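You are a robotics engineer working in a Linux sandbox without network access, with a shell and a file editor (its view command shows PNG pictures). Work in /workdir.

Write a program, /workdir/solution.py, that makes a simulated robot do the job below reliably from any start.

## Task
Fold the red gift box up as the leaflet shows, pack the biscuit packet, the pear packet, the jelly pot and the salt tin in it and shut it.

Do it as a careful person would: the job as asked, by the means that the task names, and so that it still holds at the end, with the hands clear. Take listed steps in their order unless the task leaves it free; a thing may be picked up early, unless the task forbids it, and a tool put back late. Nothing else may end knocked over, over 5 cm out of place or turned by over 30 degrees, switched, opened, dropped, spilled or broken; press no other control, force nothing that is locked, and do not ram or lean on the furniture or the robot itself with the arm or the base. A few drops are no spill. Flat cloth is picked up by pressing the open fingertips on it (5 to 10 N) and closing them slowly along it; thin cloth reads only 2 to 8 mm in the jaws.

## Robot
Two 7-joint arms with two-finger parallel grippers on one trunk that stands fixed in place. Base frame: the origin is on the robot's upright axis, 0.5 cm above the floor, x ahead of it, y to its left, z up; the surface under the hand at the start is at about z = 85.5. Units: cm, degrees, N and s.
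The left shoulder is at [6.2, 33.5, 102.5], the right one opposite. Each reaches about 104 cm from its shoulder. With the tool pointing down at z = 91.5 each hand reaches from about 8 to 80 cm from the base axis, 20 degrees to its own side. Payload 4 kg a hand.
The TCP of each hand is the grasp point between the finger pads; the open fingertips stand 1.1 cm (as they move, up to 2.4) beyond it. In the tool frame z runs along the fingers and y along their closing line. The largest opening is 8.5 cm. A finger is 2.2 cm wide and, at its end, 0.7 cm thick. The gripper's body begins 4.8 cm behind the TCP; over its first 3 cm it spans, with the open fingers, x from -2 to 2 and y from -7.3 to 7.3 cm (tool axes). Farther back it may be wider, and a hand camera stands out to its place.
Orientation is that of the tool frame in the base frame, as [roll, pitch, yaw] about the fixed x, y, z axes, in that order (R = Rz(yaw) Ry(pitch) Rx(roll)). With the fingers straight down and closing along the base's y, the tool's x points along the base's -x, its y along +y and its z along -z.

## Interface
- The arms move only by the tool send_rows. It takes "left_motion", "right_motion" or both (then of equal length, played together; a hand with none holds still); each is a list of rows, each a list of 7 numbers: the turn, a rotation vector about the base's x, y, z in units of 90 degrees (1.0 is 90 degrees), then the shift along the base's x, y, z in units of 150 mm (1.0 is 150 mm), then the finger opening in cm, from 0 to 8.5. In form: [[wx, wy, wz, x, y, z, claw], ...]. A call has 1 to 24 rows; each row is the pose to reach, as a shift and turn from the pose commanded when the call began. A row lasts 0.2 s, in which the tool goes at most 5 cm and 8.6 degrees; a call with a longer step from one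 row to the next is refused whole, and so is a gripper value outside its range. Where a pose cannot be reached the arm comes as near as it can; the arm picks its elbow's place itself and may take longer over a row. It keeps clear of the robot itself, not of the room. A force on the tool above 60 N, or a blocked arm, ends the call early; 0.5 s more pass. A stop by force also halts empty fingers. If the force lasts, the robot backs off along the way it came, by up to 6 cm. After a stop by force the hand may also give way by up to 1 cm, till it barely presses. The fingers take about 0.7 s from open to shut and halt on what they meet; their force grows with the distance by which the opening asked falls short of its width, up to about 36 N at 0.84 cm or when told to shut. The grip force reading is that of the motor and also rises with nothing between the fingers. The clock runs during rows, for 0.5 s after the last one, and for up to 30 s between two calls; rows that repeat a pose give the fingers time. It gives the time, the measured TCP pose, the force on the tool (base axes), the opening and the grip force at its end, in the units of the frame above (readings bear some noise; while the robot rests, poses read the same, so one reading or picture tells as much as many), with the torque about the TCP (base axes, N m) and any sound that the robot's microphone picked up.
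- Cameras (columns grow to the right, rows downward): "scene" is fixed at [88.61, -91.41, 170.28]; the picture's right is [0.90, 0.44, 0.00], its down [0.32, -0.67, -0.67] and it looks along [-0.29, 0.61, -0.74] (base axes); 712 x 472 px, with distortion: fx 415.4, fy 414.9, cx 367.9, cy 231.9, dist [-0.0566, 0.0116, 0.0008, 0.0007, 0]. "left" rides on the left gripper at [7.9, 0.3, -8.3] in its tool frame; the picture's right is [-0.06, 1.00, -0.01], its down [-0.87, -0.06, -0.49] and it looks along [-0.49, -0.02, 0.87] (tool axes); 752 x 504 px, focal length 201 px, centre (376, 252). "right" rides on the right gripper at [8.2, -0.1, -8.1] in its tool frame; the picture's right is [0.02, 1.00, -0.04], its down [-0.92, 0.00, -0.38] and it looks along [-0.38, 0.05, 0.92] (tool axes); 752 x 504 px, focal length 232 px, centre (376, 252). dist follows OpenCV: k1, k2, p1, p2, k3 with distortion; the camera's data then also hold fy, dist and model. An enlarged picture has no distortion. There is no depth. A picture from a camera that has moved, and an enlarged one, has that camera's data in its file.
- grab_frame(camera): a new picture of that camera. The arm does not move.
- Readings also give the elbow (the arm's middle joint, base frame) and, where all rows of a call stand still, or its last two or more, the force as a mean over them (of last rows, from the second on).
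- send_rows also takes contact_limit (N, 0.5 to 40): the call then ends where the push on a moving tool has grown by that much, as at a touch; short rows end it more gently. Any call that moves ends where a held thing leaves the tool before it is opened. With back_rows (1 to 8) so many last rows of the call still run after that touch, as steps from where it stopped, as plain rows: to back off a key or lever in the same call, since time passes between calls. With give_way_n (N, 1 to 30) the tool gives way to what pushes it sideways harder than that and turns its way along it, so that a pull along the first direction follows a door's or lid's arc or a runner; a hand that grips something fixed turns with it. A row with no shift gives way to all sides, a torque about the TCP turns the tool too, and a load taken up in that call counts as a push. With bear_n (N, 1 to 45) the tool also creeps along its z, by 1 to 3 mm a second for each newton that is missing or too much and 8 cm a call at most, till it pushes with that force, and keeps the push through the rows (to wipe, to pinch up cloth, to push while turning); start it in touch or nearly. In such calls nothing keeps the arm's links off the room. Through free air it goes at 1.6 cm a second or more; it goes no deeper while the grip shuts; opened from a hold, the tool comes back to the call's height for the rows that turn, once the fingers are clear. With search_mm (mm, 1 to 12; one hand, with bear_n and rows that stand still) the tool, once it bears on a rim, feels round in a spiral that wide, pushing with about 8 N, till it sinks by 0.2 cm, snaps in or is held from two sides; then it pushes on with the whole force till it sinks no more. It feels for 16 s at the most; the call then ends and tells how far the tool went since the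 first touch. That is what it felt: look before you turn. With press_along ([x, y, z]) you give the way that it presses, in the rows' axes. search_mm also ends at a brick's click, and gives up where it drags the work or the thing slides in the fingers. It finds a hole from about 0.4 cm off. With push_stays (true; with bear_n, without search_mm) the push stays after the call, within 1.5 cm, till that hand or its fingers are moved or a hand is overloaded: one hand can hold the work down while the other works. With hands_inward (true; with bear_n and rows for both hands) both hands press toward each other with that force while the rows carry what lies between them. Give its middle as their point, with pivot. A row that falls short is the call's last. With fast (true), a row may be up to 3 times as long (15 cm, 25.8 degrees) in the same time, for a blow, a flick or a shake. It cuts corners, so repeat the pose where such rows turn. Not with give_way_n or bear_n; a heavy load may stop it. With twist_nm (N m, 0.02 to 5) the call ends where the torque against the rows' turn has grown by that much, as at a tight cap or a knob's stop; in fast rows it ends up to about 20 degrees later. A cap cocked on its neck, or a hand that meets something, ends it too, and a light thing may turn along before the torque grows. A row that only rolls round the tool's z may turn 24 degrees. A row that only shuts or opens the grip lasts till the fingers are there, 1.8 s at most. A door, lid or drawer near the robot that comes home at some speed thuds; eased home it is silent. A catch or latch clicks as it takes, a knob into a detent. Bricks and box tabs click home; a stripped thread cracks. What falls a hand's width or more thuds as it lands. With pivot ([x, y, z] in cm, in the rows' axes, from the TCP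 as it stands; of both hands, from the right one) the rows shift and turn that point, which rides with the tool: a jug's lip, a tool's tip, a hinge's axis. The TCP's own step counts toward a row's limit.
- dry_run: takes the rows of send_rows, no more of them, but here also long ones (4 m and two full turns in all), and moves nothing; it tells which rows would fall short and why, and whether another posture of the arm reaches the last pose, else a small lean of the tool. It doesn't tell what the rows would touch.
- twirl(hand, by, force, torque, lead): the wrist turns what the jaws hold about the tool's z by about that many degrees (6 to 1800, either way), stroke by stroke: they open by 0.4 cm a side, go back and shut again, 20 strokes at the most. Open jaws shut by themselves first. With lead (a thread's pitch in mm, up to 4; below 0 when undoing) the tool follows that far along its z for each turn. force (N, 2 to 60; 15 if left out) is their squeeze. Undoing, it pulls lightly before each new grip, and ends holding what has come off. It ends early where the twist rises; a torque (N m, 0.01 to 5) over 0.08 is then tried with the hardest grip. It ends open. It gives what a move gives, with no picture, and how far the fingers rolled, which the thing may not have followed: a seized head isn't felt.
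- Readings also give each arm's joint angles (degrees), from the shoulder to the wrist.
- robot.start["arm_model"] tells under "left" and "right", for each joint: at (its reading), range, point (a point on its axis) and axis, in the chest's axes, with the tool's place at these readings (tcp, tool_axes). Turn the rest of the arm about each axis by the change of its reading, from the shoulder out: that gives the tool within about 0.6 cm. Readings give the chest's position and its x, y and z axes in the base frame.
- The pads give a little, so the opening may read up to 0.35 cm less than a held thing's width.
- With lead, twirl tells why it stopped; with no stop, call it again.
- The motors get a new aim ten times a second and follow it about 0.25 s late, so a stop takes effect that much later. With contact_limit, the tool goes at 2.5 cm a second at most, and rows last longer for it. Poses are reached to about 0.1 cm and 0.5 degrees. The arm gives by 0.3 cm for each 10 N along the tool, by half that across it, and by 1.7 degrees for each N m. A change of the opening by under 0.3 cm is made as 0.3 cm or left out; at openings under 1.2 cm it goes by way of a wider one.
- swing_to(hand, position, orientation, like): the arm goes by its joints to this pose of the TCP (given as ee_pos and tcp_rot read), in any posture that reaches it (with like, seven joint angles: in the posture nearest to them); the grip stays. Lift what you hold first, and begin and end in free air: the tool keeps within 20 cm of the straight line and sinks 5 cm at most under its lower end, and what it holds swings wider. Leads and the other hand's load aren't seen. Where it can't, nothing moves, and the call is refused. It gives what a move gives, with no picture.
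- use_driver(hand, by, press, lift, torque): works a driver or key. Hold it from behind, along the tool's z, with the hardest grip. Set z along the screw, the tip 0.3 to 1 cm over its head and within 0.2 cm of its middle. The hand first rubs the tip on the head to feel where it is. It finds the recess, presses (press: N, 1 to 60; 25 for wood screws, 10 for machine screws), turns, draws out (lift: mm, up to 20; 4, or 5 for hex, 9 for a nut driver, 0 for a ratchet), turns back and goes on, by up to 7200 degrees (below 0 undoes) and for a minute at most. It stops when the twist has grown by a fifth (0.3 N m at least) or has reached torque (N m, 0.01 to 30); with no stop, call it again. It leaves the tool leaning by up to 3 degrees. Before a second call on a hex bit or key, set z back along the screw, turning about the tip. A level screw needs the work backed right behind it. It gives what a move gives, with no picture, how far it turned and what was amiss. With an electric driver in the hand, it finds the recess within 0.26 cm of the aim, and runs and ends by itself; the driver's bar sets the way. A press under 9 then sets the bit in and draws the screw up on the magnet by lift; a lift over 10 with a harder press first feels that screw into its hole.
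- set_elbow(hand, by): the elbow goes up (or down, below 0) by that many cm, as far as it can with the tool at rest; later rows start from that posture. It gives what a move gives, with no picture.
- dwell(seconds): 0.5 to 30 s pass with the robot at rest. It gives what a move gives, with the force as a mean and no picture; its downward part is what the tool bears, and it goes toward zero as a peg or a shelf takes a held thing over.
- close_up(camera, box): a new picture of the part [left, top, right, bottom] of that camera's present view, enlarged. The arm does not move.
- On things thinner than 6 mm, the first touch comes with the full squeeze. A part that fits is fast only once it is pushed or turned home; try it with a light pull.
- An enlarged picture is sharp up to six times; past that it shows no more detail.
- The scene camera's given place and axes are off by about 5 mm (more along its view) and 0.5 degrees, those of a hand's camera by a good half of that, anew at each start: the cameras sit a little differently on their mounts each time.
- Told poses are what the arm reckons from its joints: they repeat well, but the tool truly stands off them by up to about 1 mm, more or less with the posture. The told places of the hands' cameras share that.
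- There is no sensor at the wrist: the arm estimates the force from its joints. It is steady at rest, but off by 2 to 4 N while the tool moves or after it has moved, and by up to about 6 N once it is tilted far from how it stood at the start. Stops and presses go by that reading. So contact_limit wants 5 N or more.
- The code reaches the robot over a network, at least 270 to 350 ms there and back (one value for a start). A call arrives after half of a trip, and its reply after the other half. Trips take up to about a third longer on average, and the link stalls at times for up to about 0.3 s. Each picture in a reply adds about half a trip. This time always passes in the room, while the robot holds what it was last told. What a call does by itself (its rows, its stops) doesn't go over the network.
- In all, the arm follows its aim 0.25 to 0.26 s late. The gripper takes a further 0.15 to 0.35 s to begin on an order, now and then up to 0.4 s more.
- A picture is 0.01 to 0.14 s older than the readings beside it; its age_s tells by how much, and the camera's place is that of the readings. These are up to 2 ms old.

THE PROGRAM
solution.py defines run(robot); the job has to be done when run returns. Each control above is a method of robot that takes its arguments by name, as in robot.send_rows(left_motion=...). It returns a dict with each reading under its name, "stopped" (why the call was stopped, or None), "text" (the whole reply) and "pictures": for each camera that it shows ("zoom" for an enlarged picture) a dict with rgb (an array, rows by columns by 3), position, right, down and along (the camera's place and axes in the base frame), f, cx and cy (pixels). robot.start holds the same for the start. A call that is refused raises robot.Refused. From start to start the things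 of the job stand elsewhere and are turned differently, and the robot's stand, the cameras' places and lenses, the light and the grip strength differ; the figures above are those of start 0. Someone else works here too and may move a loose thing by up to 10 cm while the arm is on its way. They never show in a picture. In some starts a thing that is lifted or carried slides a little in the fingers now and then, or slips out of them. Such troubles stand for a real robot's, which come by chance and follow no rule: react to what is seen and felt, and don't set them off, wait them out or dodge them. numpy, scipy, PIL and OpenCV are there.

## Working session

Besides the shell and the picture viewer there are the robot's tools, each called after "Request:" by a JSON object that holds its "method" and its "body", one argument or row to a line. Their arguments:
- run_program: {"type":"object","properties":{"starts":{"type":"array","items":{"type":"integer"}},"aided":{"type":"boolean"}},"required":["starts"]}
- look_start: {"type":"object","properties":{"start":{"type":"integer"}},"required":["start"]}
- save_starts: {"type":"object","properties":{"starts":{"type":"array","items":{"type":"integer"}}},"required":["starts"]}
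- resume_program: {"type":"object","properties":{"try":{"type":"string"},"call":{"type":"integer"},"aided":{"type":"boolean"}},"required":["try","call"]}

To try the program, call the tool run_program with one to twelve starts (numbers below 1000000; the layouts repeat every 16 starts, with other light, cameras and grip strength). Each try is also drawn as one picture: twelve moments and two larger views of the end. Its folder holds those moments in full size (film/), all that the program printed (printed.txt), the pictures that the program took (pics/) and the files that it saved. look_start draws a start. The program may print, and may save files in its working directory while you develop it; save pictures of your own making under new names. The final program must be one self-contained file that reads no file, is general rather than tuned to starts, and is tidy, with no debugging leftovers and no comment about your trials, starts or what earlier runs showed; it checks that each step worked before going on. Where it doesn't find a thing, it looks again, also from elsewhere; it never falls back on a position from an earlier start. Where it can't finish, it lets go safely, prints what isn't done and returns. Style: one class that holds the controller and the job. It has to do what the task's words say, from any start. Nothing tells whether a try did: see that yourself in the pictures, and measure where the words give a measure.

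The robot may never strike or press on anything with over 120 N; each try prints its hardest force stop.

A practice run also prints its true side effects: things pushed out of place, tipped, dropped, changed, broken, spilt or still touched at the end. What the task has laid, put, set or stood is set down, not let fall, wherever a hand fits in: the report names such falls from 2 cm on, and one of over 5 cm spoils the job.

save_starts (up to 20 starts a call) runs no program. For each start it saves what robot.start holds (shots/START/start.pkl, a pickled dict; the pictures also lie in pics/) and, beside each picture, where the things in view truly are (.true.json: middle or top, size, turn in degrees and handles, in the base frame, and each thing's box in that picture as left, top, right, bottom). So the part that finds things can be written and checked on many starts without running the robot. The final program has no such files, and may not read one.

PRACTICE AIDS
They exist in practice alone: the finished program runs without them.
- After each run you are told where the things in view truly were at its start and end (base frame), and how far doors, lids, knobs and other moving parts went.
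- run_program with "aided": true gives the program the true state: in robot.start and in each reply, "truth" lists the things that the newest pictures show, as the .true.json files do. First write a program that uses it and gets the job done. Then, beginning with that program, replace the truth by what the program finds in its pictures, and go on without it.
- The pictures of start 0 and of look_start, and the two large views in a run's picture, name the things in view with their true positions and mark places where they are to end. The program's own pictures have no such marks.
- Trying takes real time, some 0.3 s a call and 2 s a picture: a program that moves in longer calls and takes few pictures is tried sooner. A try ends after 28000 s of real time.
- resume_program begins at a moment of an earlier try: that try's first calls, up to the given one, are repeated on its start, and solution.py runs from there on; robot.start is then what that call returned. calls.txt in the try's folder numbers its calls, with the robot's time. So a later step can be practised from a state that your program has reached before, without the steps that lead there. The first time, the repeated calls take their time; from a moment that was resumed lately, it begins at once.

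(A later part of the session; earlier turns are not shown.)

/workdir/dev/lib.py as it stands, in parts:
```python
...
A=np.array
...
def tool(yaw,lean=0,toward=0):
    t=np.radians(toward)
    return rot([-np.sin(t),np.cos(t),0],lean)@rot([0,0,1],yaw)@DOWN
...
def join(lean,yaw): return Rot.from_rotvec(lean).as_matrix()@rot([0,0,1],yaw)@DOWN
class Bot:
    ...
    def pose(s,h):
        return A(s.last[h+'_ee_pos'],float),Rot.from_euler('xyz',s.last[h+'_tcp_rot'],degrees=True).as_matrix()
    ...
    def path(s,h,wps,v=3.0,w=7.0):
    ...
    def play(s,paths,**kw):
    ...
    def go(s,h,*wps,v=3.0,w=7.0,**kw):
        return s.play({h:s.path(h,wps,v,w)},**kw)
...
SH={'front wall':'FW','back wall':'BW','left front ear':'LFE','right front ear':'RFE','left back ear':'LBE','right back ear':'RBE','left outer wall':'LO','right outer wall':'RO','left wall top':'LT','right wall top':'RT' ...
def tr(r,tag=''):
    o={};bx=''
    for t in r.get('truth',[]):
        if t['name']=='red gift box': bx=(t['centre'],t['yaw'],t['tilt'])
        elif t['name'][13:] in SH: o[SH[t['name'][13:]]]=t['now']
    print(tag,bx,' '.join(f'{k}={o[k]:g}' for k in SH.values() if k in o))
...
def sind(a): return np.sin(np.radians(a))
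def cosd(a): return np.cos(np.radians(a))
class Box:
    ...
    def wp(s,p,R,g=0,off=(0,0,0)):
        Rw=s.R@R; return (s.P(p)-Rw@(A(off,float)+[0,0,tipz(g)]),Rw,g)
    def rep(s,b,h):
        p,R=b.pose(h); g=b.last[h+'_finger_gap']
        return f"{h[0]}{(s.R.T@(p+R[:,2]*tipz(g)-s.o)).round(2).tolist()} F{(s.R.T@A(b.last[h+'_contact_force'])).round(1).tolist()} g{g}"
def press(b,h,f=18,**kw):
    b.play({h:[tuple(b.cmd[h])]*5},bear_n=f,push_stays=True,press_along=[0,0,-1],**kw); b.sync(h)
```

Request:
{"method": "run_program", "body": {
  "starts": [0],
  "aided": true
}}

```text
start 0: the program ran to its end; ended at 33 s after 19 calls; force stops 0; side effects: gift box is still touched; picture: runs/012_start0/film.png
truly, at the start (base frame, cm): red gift box middle [51.0, -11.0, 85.6], turned -90.0 degrees; biscuit packet middle [57.9, 25.7, 88.0], turned 13.0 degrees; red gift box inside top [51.4, -11.0, 85.7], turned -90.0 degrees; pear packet middle [58.0, 16.9, 87.9], turned 37.0 degrees; jelly pot middle [49.5, 16.2, 88.5], turned 45.0 degrees; salt tin middle [47.8, 25.2, 88.0], turned 12.0 degrees; red gift box front wall middle [42.0, -11.0, 85.6], turned to 0.0 degrees (shut 90.0, open 0.0); red gift box left front ear middle [42.2, 1.6, 85.6], turned to -0.0 degrees (shut 90.0, open 0.0); red gift box right front ear middle [42.1, -23.5, 85.6], turned to -0.0 degrees (shut 90.0, open 0.0); red gift box left outer wall middle [51.1, 2.0, 85.6], turned to 0.0 degrees (shut 90.0, open 0.0); red gift box right outer wall middle [50.9, -24.0, 85.6], turned to 0.0 degrees (shut 90.0, open 0.0); red gift box left wall top middle [51.1, 5.1, 85.6], turned to 0.0 degrees (shut 90.0, open 0.0); red gift box right wall top middle [50.9, -27.1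, 85.6], turned to 0.0 degrees (shut 90.0, open 0.0); red gift box left inner wall middle [51.1, 8.2, 85.6], turned to 0.0 degrees (shut 90.0, open 0.0); red gift box back wall middle [60.0, -11.1, 85.6], turned to -0.0 degrees (shut 90.0, open 0.0); red gift box right inner wall middle [50.9, -30.2, 85.6], turned to 0.0 degrees (shut 90.0, open 0.0)
truly, at the end (base frame, cm): red gift box middle [51.0, -11.1, 85.6], turned -90.0 degrees; biscuit packet middle [57.9, 25.7, 88.0], turned 13.0 degrees; red gift box inside top [51.4, -11.1, 85.7], turned -90.0 degrees; pear packet middle [58.0, 16.9, 87.9], turned 37.0 degrees; jelly pot middle [49.5, 16.2, 88.5], turned 45.0 degrees; salt tin middle [47.8, 25.2, 88.0], turned 12.0 degrees; red gift box front wall middle [42.1, -11.0, 85.6], turned to 0.0 degrees (shut 90.0, open 0.0); red gift box right back ear middle [59.8, -23.6, 85.6], turned to 0.0 degrees (shut 90.0, open 0.0); red gift box right outer wall middle [51.0, -24.0, 85.6], turned to 0.0 degrees (shut 90.0, open 0.0); red gift box right wall top middle [51.0, -27.2, 85.6], turned to -0.0 degrees (shut 90.0, open 0.0); red gift box left outer wall middle [51.1, 1.9, 85.6], turned to 0.0 degrees (shut 90.0, open 0.0); red gift box right inner wall middle [50.9, -30.3, 85.6], turned to -0.0 degrees (shut 90.0, open 0.0); red gift box left front ear middle [42.2, 1.5, 85.6], turned to 0.0 degrees (shut 90.0, open 0.0); red gift box back wall middle [60.0, -11.1, 85.6], turned to -0.0 degrees (shut 90.0, open 0.0); red gift box left wall top middle [51.1, 5.1, 85.6], turned to -0.0 degrees (shut 90.0, open 0.0); red gift box right lid wing middle [69.1, -22.6, 85.6], turned to 0.0 degrees (shut 90.0, open 0.0)
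truly, parts that move: red gift box front wall turns from 90 (shut) to 0 (open) degrees: 0 at the start, 0 to 0 on the way, 0 at the end; red gift box left front ear turns from 90 (shut) to 0 (open) degrees: -0 at the start, -0 to -0 on the way, 0 at the end; red gift box right front ear turns from 90 (shut) to 0 (open) degrees: -0 at the start, -0 to -0 on the way, -0 at the end; red gift box left outer wall turns from 90 (shut) to 0 (open) degrees: 0 at the start, 0 to 0 on the way, 0 at the end; red gift box right outer wall turns from 90 (shut) to 0 (open) degrees: 0 at the start, 0 to 0 on the way, 0 at the end; red gift box left wall top turns from 90 (shut) to 0 (open) degrees: 0 at the start, 0 to 0 on the way, -0 at the end; red gift box right wall top turns from 90 (shut) to 0 (open) degrees: 0 at the start, 0 to 0 on the way, -0 at the end; red gift box left inner wall turns from 90 (shut) to 0 (open) degrees: 0 at the start, 0 to 0 on the way, 0 at the end
l[-1.96, 2.98, 0.51] F[-4.6, 3.3, 20.6] g8.57
r[12.71, -13.6, 0.03] F[0.7, -0.5, 1.3] g0.0
r[12.37, -13.02, 0.03] F[1.5, -0.8, 2.9] g0.0 ([51.0, -11.0, 85.6], -90.0, 0) FW=0 BW=0 LFE=0 RBE=0 LO=0 RO=0 LT=-0 RT=-0 RI=-0 RW=0
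r[12.15, -12.95, 0.12] F[2.4, -0.1, 3.5] g0.0 ([51.0, -11.0, 85.6], -90.0, 0) FW=0 BW=-0 LFE=0 RBE=-0 LO=0 RO=0 LT=-0 RT=-0 RI=-0 RW=0
r[12.01, -12.93, 0.18] F[3.1, 0.5, 3.7] g0.0 ([51.0, -11.0, 85.6], -90.0, 0) FW=0 BW=-0 LFE=0 RBE=-0 LO=0 RO=0 LT=-0 RT=-0 RI=-0 RW=0
5r[11.82, -12.97, 0.39] F[1.6, 1.0, 0.1] g0.0 ([51.0, -11.0, 85.6], -90.0, 0) FW=0 BW=-0 LFE=0 RBE=0 LO=0 RO=0 LT=-0 RT=-0 RI=-0 RW=0
10r[11.83, -12.97, 0.87] F[0.4, 0.9, 0.0] g0.0 ([51.0, -11.0, 85.6], -90.0, 0) FW=0 BW=-0 LFE=0 RBE=0 LO=0 RO=0 LT=-0 RT=-0 RI=-0 RW=0
20r[11.59, -12.97, 1.78] F[-0.9, -0.3, -0.4] g0.0 ([51.0, -11.0, 85.6], -90.0, 0) FW=0 BW=-0 LFE=0 RBE=0 LO=0 RO=0 LT=-0 RT=-0 RI=-0 RW=0
30r[11.16, -13.0, 2.6] F[-0.0, 0.3, 0.5] g0.0 ([51.0, -11.0, 85.6], -90.0, 0) FW=0 BW=-0 LFE=0 RBE=0 LO=0 RO=0 LT=-0 RT=-0 RI=-0 RW=0
40r[10.61, -12.95, 3.42] F[-0.1, 1.5, -0.2] g0.0 ([51.0, -11.0, 85.6], -90.0, 0) FW=0 BW=-0 LFE=0 RBE=0 LO=0 RO=0 LT=-0 RT=-0 RI=-0 RW=0
50r[10.01, -12.99, 4.09] F[0.4, -0.7, -0.4] g0.0 ([51.0, -11.0, 85.6], -90.0, 0) FW=0 BW=-0 LFE=0 RBE=0 LO=0 RO=0 LT=-0 RT=-0 RI=-0 RW=0
60r[9.3, -12.96, 4.76] F[-0.6, 0.3, 0.6] g0.0 ([51.0, -11.0, 85.6], -90.0, 0) FW=0 BW=-0 LFE=0 RBE=0 LO=0 RO=0 LT=-0 RT=-0 RI=-0 RW=0
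70r[8.41, -13.01, 5.19] F[-0.4, -0.6, -1.0] g0.0 ([51.0, -11.0, 85.6], -90.0, 0) FW=0 BW=-0 LFE=0 RBE=0 LO=0 RO=0 LT=-0 RT=-0 RI=-0 RW=0
80r[7.54, -13.03, 5.4] F[-1.0, -0.2, -1.7] g0.0 ([51.0, -11.1, 85.6], -90.0, 0) FW=0 BW=-0 LFE=0 RBE=0 LO=0 RO=0 LT=-0 RT=-0 RI=-0 RW=0
```

```bash
cd /workdir; head -8 $(./last)/calls.txt; cat > dev/e1.py <<'E'
def run(robot):
    b=Bot(robot); B=Box(50.96,-11.06,-0.2,85.5)
    def probe(name,p,nd,yaw,off,z=-0.05,lean=0,tw=0,g=0,o=(0,0,0)):
        n=A([cosd(nd),sind(nd),0]); p=A([*p,0.])+n*off; R=tool(yaw,lean,tw)
        b.go('right',(b.cmd['right'][0]+[0,0,3],),B.wp(p+n*0.4+[0,0,3],R,g,o),B.wp(p+n*0.4+[0,0,0.5],R,g,o))
        b.go('right',B.wp(p+n*0.4+[0,0,z],R,g,o),v=0.2); out=[]
        for d in (-0.1,0.1,0.25,0.4,0.55):
            w=B.wp(p-n*d+[0,0,z],R,g,o); b.go('right',w); e=b.pose('right')[0]-w[0]; F=A(b.last['right_contact_force'])
            out.append(f'{d-e@n:.2f},{z+e[2]:.2f}:{F@n:.1f},{F[2]:.1f}')
        print(name,' '.join(out))
        b.go('right',B.wp(p+n*0.4+[0,0,z],R,g,o))
    probe('earfar',(11.62,-12.9),-3.6,-93.6,0.7)
    probe('earfar deep',(11.62,-12.9),-3.6,-93.6,0.7,z=-0.3)
    probe('earchamf',(10.88,-14.28),-29,-119,0.7)
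    probe('earend y',(8.5,-15.56),-90,0,0.7)
    probe('earend x',(8.5,-15.56),-90,-90,1.1)
    probe('inner end y',(0,-22.05),-90,0,0.7)
    probe('inner end x',(0,-22.05),-90,-90,1.1)
    probe('inner end corner',(0,-22.05),-90,-30,1.15)
    probe('inner end y lean',(0,-22.05),-90,0,0,lean=15,tw=180,o=(-1.1,-0.7,0))
    probe('wing y',(19,-14.28),-90,0,0.7)
    tr(b.last)
E
cat dev/lib.py dev/e1.py > solution.py
```

```text
1 5.5 s send_rows
2 10.4 s send_rows
3 11.6 s send_rows
4 13.5 s send_rows
5 14.6 s send_rows
6 16.0 s send_rows
7 17.4 s send_rows
8 18.5 s send_rows
```

Request:
{"method": "resume_program", "body": {
  "try": "012_start0",
  "call": 5,
  "aided": true
}}

```text
start 0: the program ran to its end; ended at 123 s after 80 calls; force stops 0; side effects: gift box is still touched; picture: runs/013_start0/film.png
truly, at the start (base frame, cm): red gift box middle [51.0, -11.0, 85.6], turned -90.0 degrees; biscuit packet middle [57.9, 25.7, 88.0], turned 13.0 degrees; red gift box inside top [51.4, -11.0, 85.7], turned -90.0 degrees; pear packet middle [58.0, 16.9, 87.9], turned 37.0 degrees; jelly pot middle [49.5, 16.2, 88.5], turned 45.0 degrees; salt tin middle [47.8, 25.2, 88.0], turned 12.0 degrees; red gift box front wall middle [42.0, -11.0, 85.6], turned to 0.0 degrees (shut 90.0, open 0.0); red gift box left front ear middle [42.2, 1.6, 85.6], turned to -0.0 degrees (shut 90.0, open 0.0); red gift box right front ear middle [42.1, -23.5, 85.6], turned to -0.0 degrees (shut 90.0, open 0.0); red gift box left outer wall middle [51.1, 2.0, 85.6], turned to 0.0 degrees (shut 90.0, open 0.0); red gift box right outer wall middle [50.9, -24.0, 85.6], turned to 0.0 degrees (shut 90.0, open 0.0); red gift box left wall top middle [51.1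, 5.1, 85.6], turned to 0.0 degrees (shut 90.0, open 0.0); red gift box right wall top middle [50.9, -27.1, 85.6], turned to 0.0 degrees (shut 90.0, open 0.0); red gift box left inner wall middle [51.1, 8.2, 85.6], turned to 0.0 degrees (shut 90.0, open 0.0); red gift box back wall middle [60.0, -11.1, 85.6], turned to -0.0 degrees (shut 90.0, open 0.0); red gift box right inner wall middle [50.9, -30.2, 85.6], turned to 0.0 degrees (shut 90.0, open 0.0)
truly, at the end (base frame, cm): red gift box middle [51.1, -11.1, 85.6], turned -90.0 degrees; biscuit packet middle [57.9, 25.7, 88.0], turned 13.0 degrees; red gift box inside top [51.5, -11.1, 85.7], turned -90.0 degrees; pear packet middle [58.0, 16.9, 87.9], turned 37.0 degrees; jelly pot middle [49.5, 16.2, 88.5], turned 45.0 degrees; salt tin middle [47.8, 25.2, 88.0], turned 12.0 degrees; red gift box right lid wing middle [69.2, -22.6, 85.6], turned to 0.0 degrees (shut 90.0, open 0.0); red gift box front wall middle [42.1, -11.1, 85.6], turned to 0.0 degrees (shut 90.0, open 0.0); red gift box left outer wall middle [51.1, 1.9, 85.6], turned to 0.0 degrees (shut 90.0, open 0.0); red gift box right back ear middle [59.9, -23.7, 85.6], turned to 0.0 degrees (shut 90.0, open 0.0); red gift box back wall middle [60.1, -11.1, 85.6], turned to -0.0 degrees (shut 90.0, open 0.0); red gift box left front ear middle [42.3, 1.5, 85.6], turned to 0.0 degrees (shut 90.0, open 0.0); red gift box left wall top middle [51.2, 5.0, 85.6], turned to -0.0 degrees (shut 90.0, open 0.0); red gift box left back ear middle [60.0, 1.4, 85.6], turned to 0.0 degrees (shut 90.0, open 0.0); red gift box lid middle [69.0, -11.1, 85.6], turned to 0.0 degrees (shut 90.0, open 0.0); red gift box right outer wall middle [51.1, -24.1, 85.6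], turned to 0.0 degrees (shut 90.0, open 0.0)
truly, parts that move: red gift box front wall turns from 90 (shut) to 0 (open) degrees: 0 at the start, 0 to 0 on the way, 0 at the end; red gift box left front ear turns from 90 (shut) to 0 (open) degrees: -0 at the start, -0 to -0 on the way, 0 at the end; red gift box right front ear turns from 90 (shut) to 0 (open) degrees: -0 at the start, -0 to -0 on the way, 0 at the end; red gift box left outer wall turns from 90 (shut) to 0 (open) degrees: 0 at the start, 0 to 0 on the way, 0 at the end; red gift box right outer wall turns from 90 (shut) to 0 (open) degrees: 0 at the start, 0 to 0 on the way, 0 at the end; red gift box left wall top turns from 90 (shut) to 0 (open) degrees: 0 at the start, 0 to 0 on the way, -0 at the end; red gift box right wall top turns from 90 (shut) to 0 (open) degrees: 0 at the start, 0 to 0 on the way, -0 at the end; red gift box left inner wall turns from 90 (shut) to 0 (open) degrees: 0 at the start, 0 to 0 on the way, 0 at the end
earfar -0.14,0.03:2.0,2.0 0.11,0.03:1.9,1.8 0.20,0.04:2.0,2.2 0.27,0.15:3.8,4.6 0.42,0.17:3.8,3.0
earfar deep -0.28,0.01:2.6,4.9 -0.09,0.03:2.5,5.4 0.04,0.03:3.8,6.0 0.15,0.02:3.7,6.6 0.28,0.06:3.0,6.5
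earchamf -0.14,0.02:1.4,2.3 0.04,0.03:1.0,2.3 0.12,0.02:3.2,2.2 0.16,0.02:5.1,1.6 0.24,0.02:7.1,1.0
earend y -0.24,0.02:0.9,2.5 0.03,0.03:0.4,3.9 0.09,0.04:1.4,4.3 0.19,0.11:2.9,6.5 0.43,0.17:2.6,5.7
earend x -0.22,0.02:0.7,1.8 -0.04,0.01:2.4,2.7 -0.03,0.02:3.4,2.9 -0.02,0.02:5.0,3.0 0.02,0.02:7.2,2.9
inner end y -0.18,0.01:1.1,2.7 0.07,0.03:0.9,2.9 0.14,0.04:2.4,3.3 0.23,0.11:3.2,5.9 0.36,0.18:3.2,6.0
inner end x -0.17,0.02:1.7,2.8 -0.00,0.01:2.3,2.2 0.01,0.01:4.5,2.2 0.02,0.01:6.1,2.4 0.02,0.01:7.4,2.4
inner end corner -0.20,0.03:2.2,4.5 0.05,0.03:2.0,3.5 0.16,0.05:2.4,4.3 0.20,0.13:3.9,6.5 0.25,0.17:4.5,7.2
inner end y lean -0.20,0.00:1.1,3.1 0.03,0.02:1.4,1.8 0.08,0.02:3.0,2.1 0.10,0.00:4.9,2.7 0.11,0.00:6.0,2.6
wing y -0.25,0.01:0.9,4.6 0.02,0.02:1.9,3.9 0.04,0.02:3.9,3.7 0.11,0.01:4.8,3.5 0.16,0.01:5.6,3.5
 ([51.1, -11.1, 85.6], -90.0, 0) FW=0 BW=-0 LFE=0 LBE=0 RBE=0 LO=0 RO=0 LT=-0 LID=0 RW=0
```

```bash
cd /workdir; cat >> dev/lib.py <<'E'
def an(b,*ks):
    o={SH[t['name'][13:]]:t['now'] for t in b.last.get('truth',[]) if t['name'][13:] in SH}
    return ' '.join(f'{k}={o[k]:g}' for k in (ks or SH.values()) if k in o and (ks or abs(o[k])>0.5))
def bx(b,B):
    for t in b.last.get('truth',[]):
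        if t['name']=='red gift box': return f"box{(B.R.T@(A(t['centre'])-B.o)).round(1).tolist()} {t['yaw']+90-B.yaw:.0f} t{t['tilt']}"
E
cat > dev/e1.py <<'E'
def run(robot):
    b=Bot(robot); B=Box(50.96,-11.06,-0.2,85.5); h='right'
    R=tool(180); v=-13.4
    b.go(h,B.wp([12.7,-13.6,4],tool(-90)),B.wp([13,-25,4],tool(-90)),B.wp([13,-25,4],tool(45)),B.wp([13,-25,4],R),B.wp([13.1,-13.9,4],R),B.wp([13.1,-13.9,0.5],R))
    b.go(h,B.wp([13.1,-13.9,-0.05],R),B.wp([12.8,v,-0.05],R),B.wp([12.3,v,-0.05],R),v=0.2); print(B.rep(b,h))
    r=12.3-1.1-6.1
    for a in (3,6,10,15,20,30,40,50,60,70,80,90):
        R=tool(180,max(0,a-10)*0.5,180)
        b.go(h,B.wp([6.1+r*cosd(a),v,r*sind(a)],R,0,[1.1,0,0]),v=0.5); print(a,B.rep(b,h),an(b))
    robot.close_up(camera='scene',box=[300,130,500,263])
E
cat dev/lib.py dev/e1.py > solution.py
```

```text
(no output)
```

Request:
{"method": "resume_program", "body": {
  "try": "012_start0",
  "call": 5,
  "aided": true
}}

```text
start 0: the program ran to its end; ended at 62 s after 19 calls; force stops 0; side effects: gift box is still touched; picture: runs/014_start0/film.png
truly, at the start (base frame, cm): red gift box middle [51.0, -11.0, 85.6], turned -90.0 degrees; biscuit packet middle [57.9, 25.7, 88.0], turned 13.0 degrees; red gift box inside top [51.4, -11.0, 85.7], turned -90.0 degrees; pear packet middle [58.0, 16.9, 87.9], turned 37.0 degrees; jelly pot middle [49.5, 16.2, 88.5], turned 45.0 degrees; salt tin middle [47.8, 25.2, 88.0], turned 12.0 degrees; red gift box front wall middle [42.0, -11.0, 85.6], turned to 0.0 degrees (shut 90.0, open 0.0); red gift box left front ear middle [42.2, 1.6, 85.6], turned to -0.0 degrees (shut 90.0, open 0.0); red gift box right front ear middle [42.1, -23.5, 85.6], turned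 to -0.0 degrees (shut 90.0, open 0.0); red gift box left outer wall middle [51.1, 2.0, 85.6], turned to 0.0 degrees (shut 90.0, open 0.0); red gift box right outer wall middle [50.9, -24.0, 85.6], turned to 0.0 degrees (shut 90.0, open 0.0); red gift box left wall top middle [51.1, 5.1, 85.6], turned to 0.0 degrees (shut 90.0, open 0.0); red gift box right wall top middle [50.9, -27.1, 85.6], turned to 0.0 degrees (shut 90.0, open 0.0); red gift box left inner wall middle [51.1, 8.2, 85.6], turned to 0.0 degrees (shut 90.0, open 0.0); red gift box back wall middle [60.0, -11.1, 85.6], turned to -0.0 degrees (shut 90.0, open 0.0); red gift box right inner wall middle [50.9, -30.2, 85.6], turned to 0.0 degrees (shut 90.0, open 0.0)
truly, at the end (base frame, cm): red gift box middle [51.0, -11.1, 85.6], turned -91.0 degrees; biscuit packet middle [57.9, 25.7, 88.0], turned 13.0 degrees; red gift box inside top [51.4, -11.2, 85.7], turned -91.0 degrees; pear packet middle [58.0, 16.9, 87.9], turned 37.0 degrees; jelly pot middle [49.5, 16.2, 88.5], turned 45.0 degrees; salt tin middle [47.8, 25.2, 88.0], turned 12.0 degrees; red gift box front wall middle [42.0, -11.0, 85.6], turned to 0.0 degrees (shut 90.0, open 0.0); red gift box right back ear middle [59.6, -23.8, 85.7], turned to 2.9 degrees (shut 90.0, open 0.0); red gift box right outer wall middle [50.8, -24.1, 85.6], turned to 0.0 degrees (shut 90.0, open 0.0); red gift box right wall top middle [50.7, -27.3, 85.6], turned to -0.0 degrees (shut 90.0, open 0.0); red gift box left outer wall middle [51.2, 1.8, 85.6], turned to 0.0 degrees (shut 90.0, open 0.0); red gift box right inner wall middle [50.7, -30.4, 85.6], turned to -0.0 degrees (shut 90.0, open 0.0); red gift box back wall middle [60.0, -11.3, 85.6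], turned to -0.0 degrees (shut 90.0, open 0.0); red gift box left front ear middle [42.3, 1.5, 85.6], turned to 0.0 degrees (shut 90.0, open 0.0); red gift box left wall top middle [51.2, 5.0, 85.6], turned to -0.0 degrees (shut 90.0, open 0.0); red gift box right lid wing middle [68.9, -22.9, 85.6], turned to -0.0 degrees (shut 90.0, open 0.0)
truly, parts that move: red gift box front wall turns from 90 (shut) to 0 (open) degrees: 0 at the start, 0 to 0 on the way, 0 at the end; red gift box left front ear turns from 90 (shut) to 0 (open) degrees: -0 at the start, -0 to -0 on the way, 0 at the end; red gift box right front ear turns from 90 (shut) to 0 (open) degrees: -0 at the start, -0 to -0 on the way, -0 at the end; red gift box left outer wall turns from 90 (shut) to 0 (open) degrees: 0 at the start, 0 to 0 on the way, 0 at the end; red gift box right outer wall turns from 90 (shut) to 0 (open) degrees: 0 at the start, 0 to 0 on the way, 0 at the end; red gift box left wall top turns from 90 (shut) to 0 (open) degrees: 0 at the start, 0 to 0 on the way, -0 at the end; red gift box right wall top turns from 90 (shut) to 0 (open) degrees: 0 at the start, 0 to 0 on the way, -0 at the end; red gift box left inner wall turns from 90 (shut) to 0 (open) degrees: 0 at the start, 0 to 0 on the way, 0 at the end
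r[12.57, -13.5, 0.03] F[4.8, -2.6, 1.8] g0.0
3 r[12.52, -13.53, 0.25] F[5.0, -2.9, 0.1] g0.0 RBE=4.3
6 r[12.48, -13.52, 0.52] F[5.4, -2.3, -0.2] g0.0 BW=1 RBE=7
10 r[12.37, -13.53, 0.91] F[5.0, -1.8, 0.9] g0.0 BW=3.5 RBE=9.8
15 r[12.33, -13.49, 1.34] F[5.3, -1.7, 0.0] g0.0 BW=5.8 RBE=13.4
20 r[12.03, -13.5, 1.85] F[0.1, 1.2, -0.4] g0.0 RBE=2.9
30 r[11.6, -13.43, 2.68] F[0.2, 1.1, 0.5] g0.0 RBE=2.9
40 r[11.06, -13.43, 3.52] F[0.3, 0.2, -0.2] g0.0 RBE=2.9
50 r[10.35, -13.43, 4.18] F[-0.4, 0.2, 0.0] g0.0 RBE=2.9
60 r[9.6, -13.39, 4.83] F[0.3, -1.5, -0.6] g0.0 RBE=2.9
70 r[8.81, -13.42, 5.23] F[-0.7, 0.1, 0.1] g0.0 RBE=2.9
80 r[7.86, -13.41, 5.54] F[0.3, 0.1, 0.0] g0.0 RBE=2.9
90 r[6.92, -13.43, 5.77] F[-0.8, -0.8, 1.0] g0.0 RBE=2.9
```

```bash
cd /workdir; head -12 $(./last)/calls.txt | tr '\n' ';'; cat > dev/e1.py <<'E'
def run(robot):
    b=Bot(robot); B=Box(50.96,-11.06,-0.2,85.5); h='right'
    for pre,k,out in ((0.3,0.5,0.0),(0.5,0.0,0.3),(0.3,1.0,0.3)):
        R=tool(180); v=-13.4
        b.go(h,B.wp([13.1,-13.9,6],R),B.wp([13.1,-13.9,0.5],R))
        b.go(h,B.wp([13.1,-13.9,-0.15],R),B.wp([12.8,v,-0.15],R),B.wp([12.7-pre,v,-0.15],R),v=0.2); print(B.rep(b,h))
        r=5.5-pre
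        b.go(h,*[B.wp([6.1+r*cosd(a),v-out*min(1,a/20),r*sind(a)],tool(180,max(0,a-6)*k,180),0,[1.1,0,0]) for a in (6,14,22,30,38,46)],w=8.5); print(B.rep(b,h),an(b))
        if 'BW' in an(b): break
    b.go(h,*[B.wp([6.1+r*cosd(a),v-out*min(1,a/20),r*sind(a)],tool(180,min(45,max(0,a-6)*k),180),0,[1.1,0,0]) for a in (54,62,70,78)],w=8.5); print(B.rep(b,h),an(b))
    robot.close_up(camera='scene',box=[300,130,500,263])
E
cat dev/lib.py dev/e1.py > solution.py
```

```text
1 5.5 s send_rows;2 10.4 s send_rows;3 11.6 s send_rows;4 13.5 s send_rows;5 14.6 s send_rows;6 20.2 s send_rows;7 25.9 s send_rows;8 31.5 s send_rows;9 37.2 s send_rows;10 41.6 s send_rows;11 44.3 s send_rows;12 45.3 s send_rows;
```

Request:
{"method": "resume_program", "body": {
  "try": "014_start0",
  "call": 8,
  "aided": true
}}

```text
start 0: the program ran to its end; ended at 63 s after 12 calls; force stops 0; side effects: gift box is still touched; picture: runs/015_start0/film.png
truly, at the start (base frame, cm): red gift box middle [51.0, -11.0, 85.6], turned -90.0 degrees; biscuit packet middle [57.9, 25.7, 88.0], turned 13.0 degrees; red gift box inside top [51.4, -11.0, 85.7], turned -90.0 degrees; pear packet middle [58.0, 16.9, 87.9], turned 37.0 degrees; jelly pot middle [49.5, 16.2, 88.5], turned 45.0 degrees; salt tin middle [47.8, 25.2, 88.0], turned 12.0 degrees; red gift box front wall middle [42.0, -11.0, 85.6], turned to 0.0 degrees (shut 90.0, open 0.0); red gift box left front ear middle [42.2, 1.6, 85.6], turned to -0.0 degrees (shut 90.0, open 0.0); red gift box right front ear middle [42.1, -23.5, 85.6], turned to -0.0 degrees (shut 90.0, open 0.0); red gift box left outer wall middle [51.1, 2.0, 85.6], turned to 0.0 degrees (shut 90.0, open 0.0); red gift box right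 outer wall middle [50.9, -24.0, 85.6], turned to 0.0 degrees (shut 90.0, open 0.0); red gift box left wall top middle [51.1, 5.1, 85.6], turned to 0.0 degrees (shut 90.0, open 0.0); red gift box right wall top middle [50.9, -27.1, 85.6], turned to 0.0 degrees (shut 90.0, open 0.0); red gift box left inner wall middle [51.1, 8.2, 85.6], turned to 0.0 degrees (shut 90.0, open 0.0); red gift box back wall middle [60.0, -11.1, 85.6], turned to -0.0 degrees (shut 90.0, open 0.0); red gift box right inner wall middle [50.9, -30.2, 85.6], turned to 0.0 degrees (shut 90.0, open 0.0)
truly, at the end (base frame, cm): red gift box middle [50.8, -11.2, 85.6], turned -92.0 degrees; biscuit packet middle [57.9, 25.7, 88.0], turned 13.0 degrees; red gift box inside top [51.2, -11.2, 85.7], turned -92.0 degrees; pear packet middle [58.0, 16.9, 87.9], turned 37.0 degrees; jelly pot middle [49.5, 16.2, 88.5], turned 45.0 degrees; salt tin middle [47.8, 25.2, 88.0], turned 12.0 degrees; red gift box front wall middle [41.9, -11.0, 85.6], turned to 0.0 degrees (shut 90.0, open 0.0); red gift box right back ear middle [59.3, -24.0, 85.6], turned to 0.0 degrees (shut 90.0, open 0.0); red gift box right outer wall middle [50.5, -24.2, 85.6], turned to 0.0 degrees (shut 90.0, open 0.0); red gift box right wall top middle [50.4, -27.3, 85.6], turned to -0.0 degrees (shut 90.0, open 0.0); red gift box left outer wall middle [51.2, 1.8, 85.6], turned to 0.0 degrees (shut 90.0, open 0.0); red gift box right inner wall middle [50.3, -30.4, 85.6], turned to -0.0 degrees (shut 90.0, open 0.0); red gift box back wall middle [59.8, -11.5, 85.6], turned to -0.0 degrees (shut 90.0, open 0.0); red gift box left front ear middle [42.4, 1.6, 85.6], turned to 0.0 degrees (shut 90.0, open 0.0); red gift box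 left wall top middle [51.3, 4.9, 85.6], turned to -0.0 degrees (shut 90.0, open 0.0); red gift box right lid wing middle [68.6, -23.2, 85.6], turned to 0.1 degrees (shut 90.0, open 0.0)
truly, parts that move: red gift box front wall turns from 90 (shut) to 0 (open) degrees: 0 at the start, 0 to 0 on the way, 0 at the end; red gift box left front ear turns from 90 (shut) to 0 (open) degrees: -0 at the start, -0 to -0 on the way, 0 at the end; red gift box right front ear turns from 90 (shut) to 0 (open) degrees: -0 at the start, -0 to -0 on the way, -0 at the end; red gift box left outer wall turns from 90 (shut) to 0 (open) degrees: 0 at the start, 0 to 0 on the way, 0 at the end; red gift box right outer wall turns from 90 (shut) to 0 (open) degrees: 0 at the start, 0 to 0 on the way, 0 at the end; red gift box left wall top turns from 90 (shut) to 0 (open) degrees: 0 at the start, 0 to 0 on the way, -0 at the end; red gift box right wall top turns from 90 (shut) to 0 (open) degrees: 0 at the start, 0 to 0 on the way, -0 at the end; red gift box left inner wall turns from 90 (shut) to 0 (open) degrees: 0 at the start, 0 to 0 on the way, 0 at the end
r[12.7, -13.37, 0.01] F[3.4, -0.8, 2.8] g0.0
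r[10.73, -13.39, 4.16] F[0.1, 0.2, -0.7] g0.0 RBE=0.6
r[12.5, -13.36, 0.03] F[5.8, 0.5, 2.8] g0.0
r[10.63, -13.7, 3.58] F[1.5, 1.8, 1.0] g0.0 
r[12.52, -13.4, 0.03] F[2.3, -1.1, 2.7] g0.0
r[10.49, -13.64, 4.44] F[-0.5, -0.0, 0.1] g0.0 
r[7.95, -13.69, 5.86] F[0.3, -0.8, 1.0] g0.0
```

```bash
cd /workdir; cat > dev/e1.py <<'E'
def run(robot):
    b=Bot(robot); B=Box(50.96,-11.06,-0.2,85.5); h='right'
    H=tool(90,30,90); R=tool(-90); v=-5
    b.play({'left':b.path('left',[B.wp([-10,30,25],H,0),B.wp([3.5,v+1,4],H,0)]),'right':b.path('right',[B.wp([-14,-15,25],tool(100)),B.wp([-13.2,v,12],R),B.wp([-13.2,v,2],R)])})
    b.go('left',B.wp([3.5,v-0.5,1],H,0)); press(b,'left',20); print(B.rep(b,'left'))
    b.go(h,B.wp([-13.2,v,0.4],R))
    for pre in (0.4,0.55):
        b.go(h,B.wp([-13.2,v,-0.1],R),B.wp([-12.63+pre,v,-0.1],R),v=0.2); print(B.rep(b,h))
        r=5.83-pre
        def arc(a): return B.wp([-6.1-r*cosd(a)-0.7,v,r*sind(a)],R)
        b.go(h,*[arc(a) for a in (6,14,22,30,38,46)]); print(B.rep(b,h),an(b))
        ok='FW' in an(b)
        b.go(h,B.wp([-13.5,v,4],R),B.wp([-13.5,v,0.5],R)); print(an(b))
        if ok: break
    for u,z in ((-10.5,1.5),(-9,2.5),(-7.4,3),(-6.2,3),(-5.2,3.3),(-4.4,3.3)):
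        b.go(h,B.wp([-13.5,v,z],R),B.wp([u,v,z],R),v=1); s=B.rep(b,h)+an(b)
        b.go(h,B.wp([-13.5,v,z],R),v=1); s+=' -> '+an(b)
        b.last=robot.dwell(seconds=10); print(s,an(b))
    b.last=robot.dwell(seconds=30); print(an(b))
    b.last=robot.dwell(seconds=30); print(an(b))
    robot.close_up(camera='scene',box=[300,130,500,263])
E
cat dev/lib.py dev/e1.py > solution.py
```

```text
(no output)
```

Request:
{"method": "run_program", "body": {
  "starts": [0],
  "aided": true
}}

```text
start 0: the program ran to its end; ended at 187 s after 33 calls; force stops 0; side effects: gift box is still touched; picture: runs/016_start0/film.png
truly, at the start (base frame, cm): red gift box middle [51.0, -11.0, 85.6], turned -90.0 degrees; biscuit packet middle [57.9, 25.7, 88.0], turned 13.0 degrees; red gift box inside top [51.4, -11.0, 85.7], turned -90.0 degrees; pear packet middle [58.0, 16.9, 87.9], turned 37.0 degrees; jelly pot middle [49.5, 16.2, 88.5], turned 45.0 degrees; salt tin middle [47.8, 25.2, 88.0], turned 12.0 degrees; red gift box front wall middle [42.0, -11.0, 85.6], turned to 0.0 degrees (shut 90.0, open 0.0); red gift box left front ear middle [42.2, 1.6, 85.6], turned to -0.0 degrees (shut 90.0, open 0.0); red gift box right front ear middle [42.1, -23.5, 85.6], turned to -0.0 degrees (shut 90.0, open 0.0); red gift box left outer wall middle [51.1, 2.0, 85.6], turned to 0.0 degrees (shut 90.0, open 0.0); red gift box right outer wall middle [50.9, -24.0, 85.6], turned to 0.0 degrees (shut 90.0, open 0.0); red gift box left wall top middle [51.1, 5.1, 85.6], turned to 0.0 degrees (shut 90.0, open 0.0); red gift box right wall top middle [50.9, -27.1, 85.6], turned to 0.0 degrees (shut 90.0, open 0.0); red gift box left inner wall middle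 [51.1, 8.2, 85.6], turned to 0.0 degrees (shut 90.0, open 0.0); red gift box back wall middle [60.0, -11.1, 85.6], turned to -0.0 degrees (shut 90.0, open 0.0); red gift box right inner wall middle [50.9, -30.2, 85.6], turned to 0.0 degrees (shut 90.0, open 0.0)
truly, at the end (base frame, cm): red gift box middle [51.2, -11.2, 85.6], turned -90.0 degrees; biscuit packet middle [57.9, 25.7, 88.0], turned 13.0 degrees; red gift box inside top [51.6, -11.2, 85.7], turned -90.0 degrees; pear packet middle [58.0, 16.9, 87.9], turned 37.0 degrees; jelly pot middle [49.5, 16.2, 88.5], turned 45.0 degrees; salt tin middle [47.8, 25.2, 88.0], turned 12.0 degrees; red gift box back wall middle [60.2, -11.2, 85.6], turned to 0.0 degrees (shut 90.0, open 0.0); red gift box front wall middle [42.3, -11.2, 85.6], turned to 0.0 degrees (shut 90.0, open 0.0); red gift box right outer wall middle [51.2, -24.2, 85.6], turned to 0.0 degrees (shut 90.0, open 0.0); red gift box right back ear middle [60.0, -23.8, 85.6], turned to 0.0 degrees (shut 90.0, open 0.0); red gift box right front ear middle [42.3, -23.7, 85.6], turned to -0.0 degrees (shut 90.0, open 0.0); red gift box right wall top middle [51.2, -27.3, 85.6], turned to -0.0 degrees (shut 90.0, open 0.0); red gift box lid middle [69.1, -11.3, 85.6], turned to -0.0 degrees (shut 90.0, open 0.0); red gift box right inner wall middle [51.2, -30.4, 85.6], turned to -0.0 degrees (shut 90.0, open 0.0); red gift box right lid wing middle [69.3, -22.7, 85.6], turned to 0.0 degrees (shut 90.0, open 0.0); red gift box left back ear middle [60.1, 1.3, 85.6], turned to 0.0 degrees (shut 90.0, open 0.0)
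truly, parts that move: red gift box front wall turns from 90 (shut) to 0 (open) degrees: 0 at the start, 0 to 0.3 on the way, 0 at the end; red gift box left front ear turns from 90 (shut) to 0 (open) degrees: -0 at the start, -0 to -0 on the way, -0 at the end; red gift box right front ear turns from 90 (shut) to 0 (open) degrees: -0 at the start, -0 to -0 on the way, -0 at the end; red gift box left outer wall turns from 90 (shut) to 0 (open) degrees: 0 at the start, 0 to 0 on the way, 0 at the end; red gift box right outer wall turns from 90 (shut) to 0 (open) degrees: 0 at the start, 0 to 0 on the way, 0 at the end; red gift box left wall top turns from 90 (shut) to 0 (open) degrees: 0 at the start, 0 to 0 on the way, 0 at the end; red gift box right wall top turns from 90 (shut) to 0 (open) degrees: 0 at the start, 0 to 0 on the way, -0 at the end; red gift box left inner wall turns from 90 (shut) to 0 (open) degrees: 0 at the start, 0 to 0 on the way, 0 at the end
l[3.53, -5.57, 0.66] F[-3.4, 6.3, 19.1] g0.0
r[-12.4, -4.99, 0.01] F[-3.0, -0.1, 4.1] g0.0
r[-10.53, -5.0, 3.99] F[-1.2, 0.4, -0.2] g0.0 

r[-12.37, -5.0, 0.03] F[-5.1, -1.2, 4.8] g0.0
r[-10.47, -4.97, 3.84] F[-0.5, 0.8, 0.2] g0.0 

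r[-10.47, -5.0, 1.45] F[-0.9, 0.1, 2.9] g0.0 ->  
r[-8.97, -4.97, 2.51] F[0.1, -0.1, 1.7] g0.0 ->  
r[-7.41, -4.99, 3.02] F[-1.6, 0.2, -0.7] g0.0 ->  
r[-6.15, -4.96, 2.97] F[0.3, 0.6, 1.0] g0.0 ->  
r[-5.18, -4.97, 3.34] F[-0.3, -0.9, 1.1] g0.0 ->  
r[-4.38, -4.97, 3.29] F[0.2, -0.7, 0.0] g0.0 ->
```

```bash
cd /workdir; head -8 $(./last)/calls.txt | tr '\n' ';'; cat > dev/e1.py <<'E'
def run(robot):
    b=Bot(robot); B=Box(50.96,-11.06,-0.2,85.5); h='right'
    R=tool(0); v=-6
    press(b,'left',32); print(B.rep(b,'left'))
    b.go(h,B.wp([-22,-12,4],tool(-90)),B.wp([-22,-12,4],tool(45)),B.wp([-22,-12,4],tool(180))); R=tool(180)
    b.go(h,B.wp([-13.6,v,2],R),B.wp([-13.6,v,0.4],R))
    for pre in (0.8,1.2):
        b.go(h,B.wp([-13.6,v,-0.05],R),B.wp([-13.03+pre,v,-0.05],R),v=0.2); print(B.rep(b,h),bx(b,B))
        r=5.83-pre
        def arc(a): return B.wp([-6.1-r*cosd(a)-1.1,v,r*sind(a)],R)
        for aa in ((3,6),(10,14),(18,22),(26,30),(38,46)):
            b.go(h,*[arc(a) for a in aa]); print(B.rep(b,h),an(b),bx(b,B))
        ok='FW' in an(b)
        b.go(h,B.wp([-13.6,v,4],R),B.wp([-13.6,v,0.5],R)); print(an(b))
        if ok: break
    if not ok: return
    for u,z in ((-10.9,1.5),(-9.4,2.5),(-7.8,3),(-6.6,3),(-5.6,3.3),(-4.8,3.3)):
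        b.go(h,B.wp([-13.5,v,z],R),B.wp([u,v,z],R),v=1); s=B.rep(b,h)+an(b)
        b.go(h,B.wp([-13.5,v,z],R),v=1); s+=' -> '+an(b)
        b.last=robot.dwell(seconds=10); print(s,an(b))
    b.last=robot.dwell(seconds=30); print(an(b))
    b.last=robot.dwell(seconds=30); print(an(b))
E
cat dev/lib.py dev/e1.py > solution.py
```

```text
1 5.5 s send_rows;2 11.3 s send_rows;3 14.2 s send_rows;4 15.5 s send_rows;5 17.3 s send_rows;6 18.5 s send_rows;7 21.0 s send_rows;8 23.0 s send_rows;
```

Request:
{"method": "resume_program", "body": {
  "try": "016_start0",
  "call": 5,
  "aided": true
}}

```text
start 0: the program ran to its end; ended at 208 s after 38 calls; force stops 0; side effects: gift box is still touched; picture: runs/017_start0/film.png
truly, at the start (base frame, cm): red gift box middle [51.0, -11.0, 85.6], turned -90.0 degrees; biscuit packet middle [57.9, 25.7, 88.0], turned 13.0 degrees; red gift box inside top [51.4, -11.0, 85.7], turned -90.0 degrees; pear packet middle [58.0, 16.9, 87.9], turned 37.0 degrees; jelly pot middle [49.5, 16.2, 88.5], turned 45.0 degrees; salt tin middle [47.8, 25.2, 88.0], turned 12.0 degrees; red gift box front wall middle [42.0, -11.0, 85.6], turned to 0.0 degrees (shut 90.0, open 0.0); red gift box left front ear middle [42.2, 1.6, 85.6], turned to -0.0 degrees (shut 90.0, open 0.0); red gift box right front ear middle [42.1, -23.5, 85.6], turned to -0.0 degrees (shut 90.0, open 0.0); red gift box left outer wall middle [51.1, 2.0, 85.6], turned to 0.0 degrees (shut 90.0, open 0.0); red gift box right outer wall middle [50.9, -24.0, 85.6], turned to 0.0 degrees (shut 90.0, open 0.0); red gift box left wall top middle [51.1, 5.1, 85.6], turned to 0.0 degrees (shut 90.0, open 0.0); red gift box right wall top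 middle [50.9, -27.1, 85.6], turned to 0.0 degrees (shut 90.0, open 0.0); red gift box left inner wall middle [51.1, 8.2, 85.6], turned to 0.0 degrees (shut 90.0, open 0.0); red gift box back wall middle [60.0, -11.1, 85.6], turned to -0.0 degrees (shut 90.0, open 0.0); red gift box right inner wall middle [50.9, -30.2, 85.6], turned to 0.0 degrees (shut 90.0, open 0.0)
truly, at the end (base frame, cm): red gift box middle [51.6, -11.4, 85.6], turned -90.0 degrees; biscuit packet middle [57.9, 25.7, 88.0], turned 13.0 degrees; red gift box inside top [52.0, -11.4, 85.7], turned -90.0 degrees; pear packet middle [58.0, 16.9, 87.9], turned 37.0 degrees; jelly pot middle [49.5, 16.2, 88.5], turned 45.0 degrees; salt tin middle [47.8, 25.2, 88.0], turned 12.0 degrees; red gift box back wall middle [60.6, -11.3, 85.6], turned to 0.0 degrees (shut 90.0, open 0.0); red gift box front wall middle [42.7, -11.4, 86.2], turned to 12.5 degrees (shut 90.0, open 0.0); red gift box right outer wall middle [51.6, -24.4, 85.6], turned to 0.0 degrees (shut 90.0, open 0.0); red gift box right front ear middle [42.8, -23.9, 86.2], turned to -0.0 degrees (shut 90.0, open 0.0); red gift box right back ear middle [60.5, -23.9, 85.6], turned to 0.0 degrees (shut 90.0, open 0.0); red gift box right wall top middle [51.6, -27.5, 85.6], turned to -0.0 degrees (shut 90.0, open 0.0); red gift box lid middle [69.5, -11.3, 85.6], turned to -0.0 degrees (shut 90.0, open 0.0); red gift box right inner wall middle [51.6, -30.6, 85.6], turned to -0.0 degrees (shut 90.0, open 0.0); red gift box right lid wing middle [69.7, -22.8, 85.6], turned to 0.0 degrees (shut 90.0, open 0.0); red gift box left outer wall middle [51.6, 1.6, 85.6], turned to 0.0 degrees (shut 90.0, open 0.0)
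truly, parts that move: red gift box front wall turns from 90 (shut) to 0 (open) degrees: 0 at the start, 0 to 35.5 on the way, 12.5 at the end; red gift box left front ear turns from 90 (shut) to 0 (open) degrees: -0 at the start, -0 to -0 on the way, -0 at the end; red gift box right front ear turns from 90 (shut) to 0 (open) degrees: -0 at the start, -0 to -0 on the way, -0 at the end; red gift box left outer wall turns from 90 (shut) to 0 (open) degrees: 0 at the start, 0 to 0 on the way, 0 at the end; red gift box right outer wall turns from 90 (shut) to 0 (open) degrees: 0 at the start, 0 to 0 on the way, 0 at the end; red gift box left wall top turns from 90 (shut) to 0 (open) degrees: 0 at the start, 0 to 0 on the way, 0 at the end; red gift box right wall top turns from 90 (shut) to 0 (open) degrees: 0 at the start, 0 to 0 on the way, -0 at the end; red gift box left inner wall turns from 90 (shut) to 0 (open) degrees: 0 at the start, 0 to 0 on the way, 0 at the end
l[3.56, -5.56, 0.65] F[-7.6, 10.5, 31.4] g0.0
r[-12.63, -5.99, -0.0] F[-6.2, -0.6, 5.9] g0.0 box[0.3, -0.1, 0.1] 0 t0
r[-12.62, -6.04, 0.4] F[-5.4, -0.0, 0.2] g0.0 FW=3.6 box[0.3, -0.1, 0.1] 0 t0
r[-12.5, -6.06, 0.99] F[-6.5, -0.0, -1.3] g0.0 FW=9.9 box[0.3, -0.1, 0.1] 0 t0
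r[-11.82, -5.96, 1.94] F[1.1, -0.5, -0.4] g0.0  box[0.3, -0.1, 0.1] 0 t0
r[-11.53, -5.95, 2.61] F[0.4, 0.0, 1.7] g0.0  box[0.3, -0.1, 0.1] 0 t0
r[-10.65, -5.94, 3.63] F[0.3, 0.6, 0.2] g0.0  box[0.4, -0.1, 0.1] 0 t0

r[-12.36, -6.0, 0.01] F[-11.2, 1.3, 6.3] g0.0 box[0.5, -0.2, 0.1] 0 t0
r[-12.37, -6.03, 0.25] F[-9.8, -0.3, -0.6] g0.0 FW=2.3 box[0.6, -0.2, 0.1] 0 t0
r[-12.27, -6.03, 0.92] F[-8.7, 0.3, -0.8] g0.0 FW=8.9 box[0.6, -0.2, 0.1] 0 t0
r[-12.14, -6.05, 1.5] F[-9.7, -0.0, 0.0] g0.0 FW=14.7 box[0.6, -0.2, 0.1] 0 t0
r[-11.93, -6.06, 2.16] F[-11.1, 0.5, 0.7] g0.0 FW=21.5 box[0.6, -0.2, 0.1] 0 t0
r[-11.24, -6.05, 3.4] F[-14.8, -0.2, 8.4] g0.0 FW=35.5 box[0.6, -0.2, 0.1] 0 t0
FW=12.5
r[-10.87, -5.93, 1.54] F[-0.0, 0.3, 1.5] g0.0FW=12.5 -> FW=12.5 FW=12.5
r[-9.37, -5.95, 2.47] F[-1.1, -0.0, 1.2] g0.0FW=12.5 -> FW=12.5 FW=12.5
r[-7.75, -5.96, 3.02] F[0.3, 1.1, 0.2] g0.0FW=12.5 -> FW=12.5 FW=12.5
r[-6.59, -5.97, 3.02] F[0.7, 0.3, 0.5] g0.0FW=12.5 -> FW=12.5 FW=12.5
r[-5.55, -5.98, 3.34] F[-0.2, 1.2, -0.1] g0.0FW=12.5 -> FW=12.5 FW=12.5
r[-4.75, -5.99, 3.31] F[-0.9, 0.6, -0.1] g0.0FW=12.5 -> FW=12.5 FW=12.5
FW=12.5
FW=12.5
```

```bash
cd /workdir; sed -n 20,26p $(./last)/calls.txt | tr '\n' ';'; cat > dev/e1.py <<'E'
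def run(robot):
    b=Bot(robot); B=Box(51.6,-11.4,0,85.5); h='right'
    v=-7; R=tool(180,30,180); o=(-1.1,0,0)
    b.go('left',B.wp([3,-5,3],tool(90,30,90)),B.wp([4.5,5,3],tool(90,30,90)),B.wp([4.5,5,1],tool(90,30,90))); press(b,'left',25)
    v=-2.5
    b.go(h,B.wp([-14,v,3],R,0,o),B.wp([-13,v,1.2],R,0,o))
    R=tool(180,15,180)
    b.go(h,B.wp([-12.3,v,0.62],R,0,o),B.wp([-11.4,v,0.62],R,0,o),v=0.5); print(B.rep(b,h),an(b))
    b.go(h,B.wp([-11.0,v,1.5],tool(180,22,180),0,o),B.wp([-10.3,v,2],tool(180,30,180),0,o),v=0.5); print(B.rep(b,h),an(b))
    R=tool(180,30,180)
    for a in (45,60,75,90,105,120,135,150,165):
        a0=max(25,a-50); r=4.5
        arc=lambda a:B.wp([-6.1-r*cosd(a),v,r*sind(a)],R if a<95 else tool(180,max(0,125-a),180),0,o)
        b.go(h,*[arc(x) for x in range(a0,a+1,5)],v=1); b.last=robot.dwell(seconds=0.6); s=B.rep(b,h)+an(b)
        b.go(h,*[arc(x) for x in range(a,max(10,a//2-15),-5)][:-1],v=1); s+=' -> '+B.rep(b,h)+an(b)
        b.last=robot.dwell(seconds=10); print(a,s,an(b))
        b.go(h,*[arc(x) for x in range(max(20,a//2-10),max(25,a-35)+1,5)],v=1)
E
cat dev/lib.py dev/e1.py > solution.py
```

```text
20 49.4 s send_rows;21 50.6 s send_rows;22 51.9 s send_rows;23 53.6 s send_rows;24 55.5 s send_rows;25 56.9 s send_rows;26 67.8 s dwell;
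```

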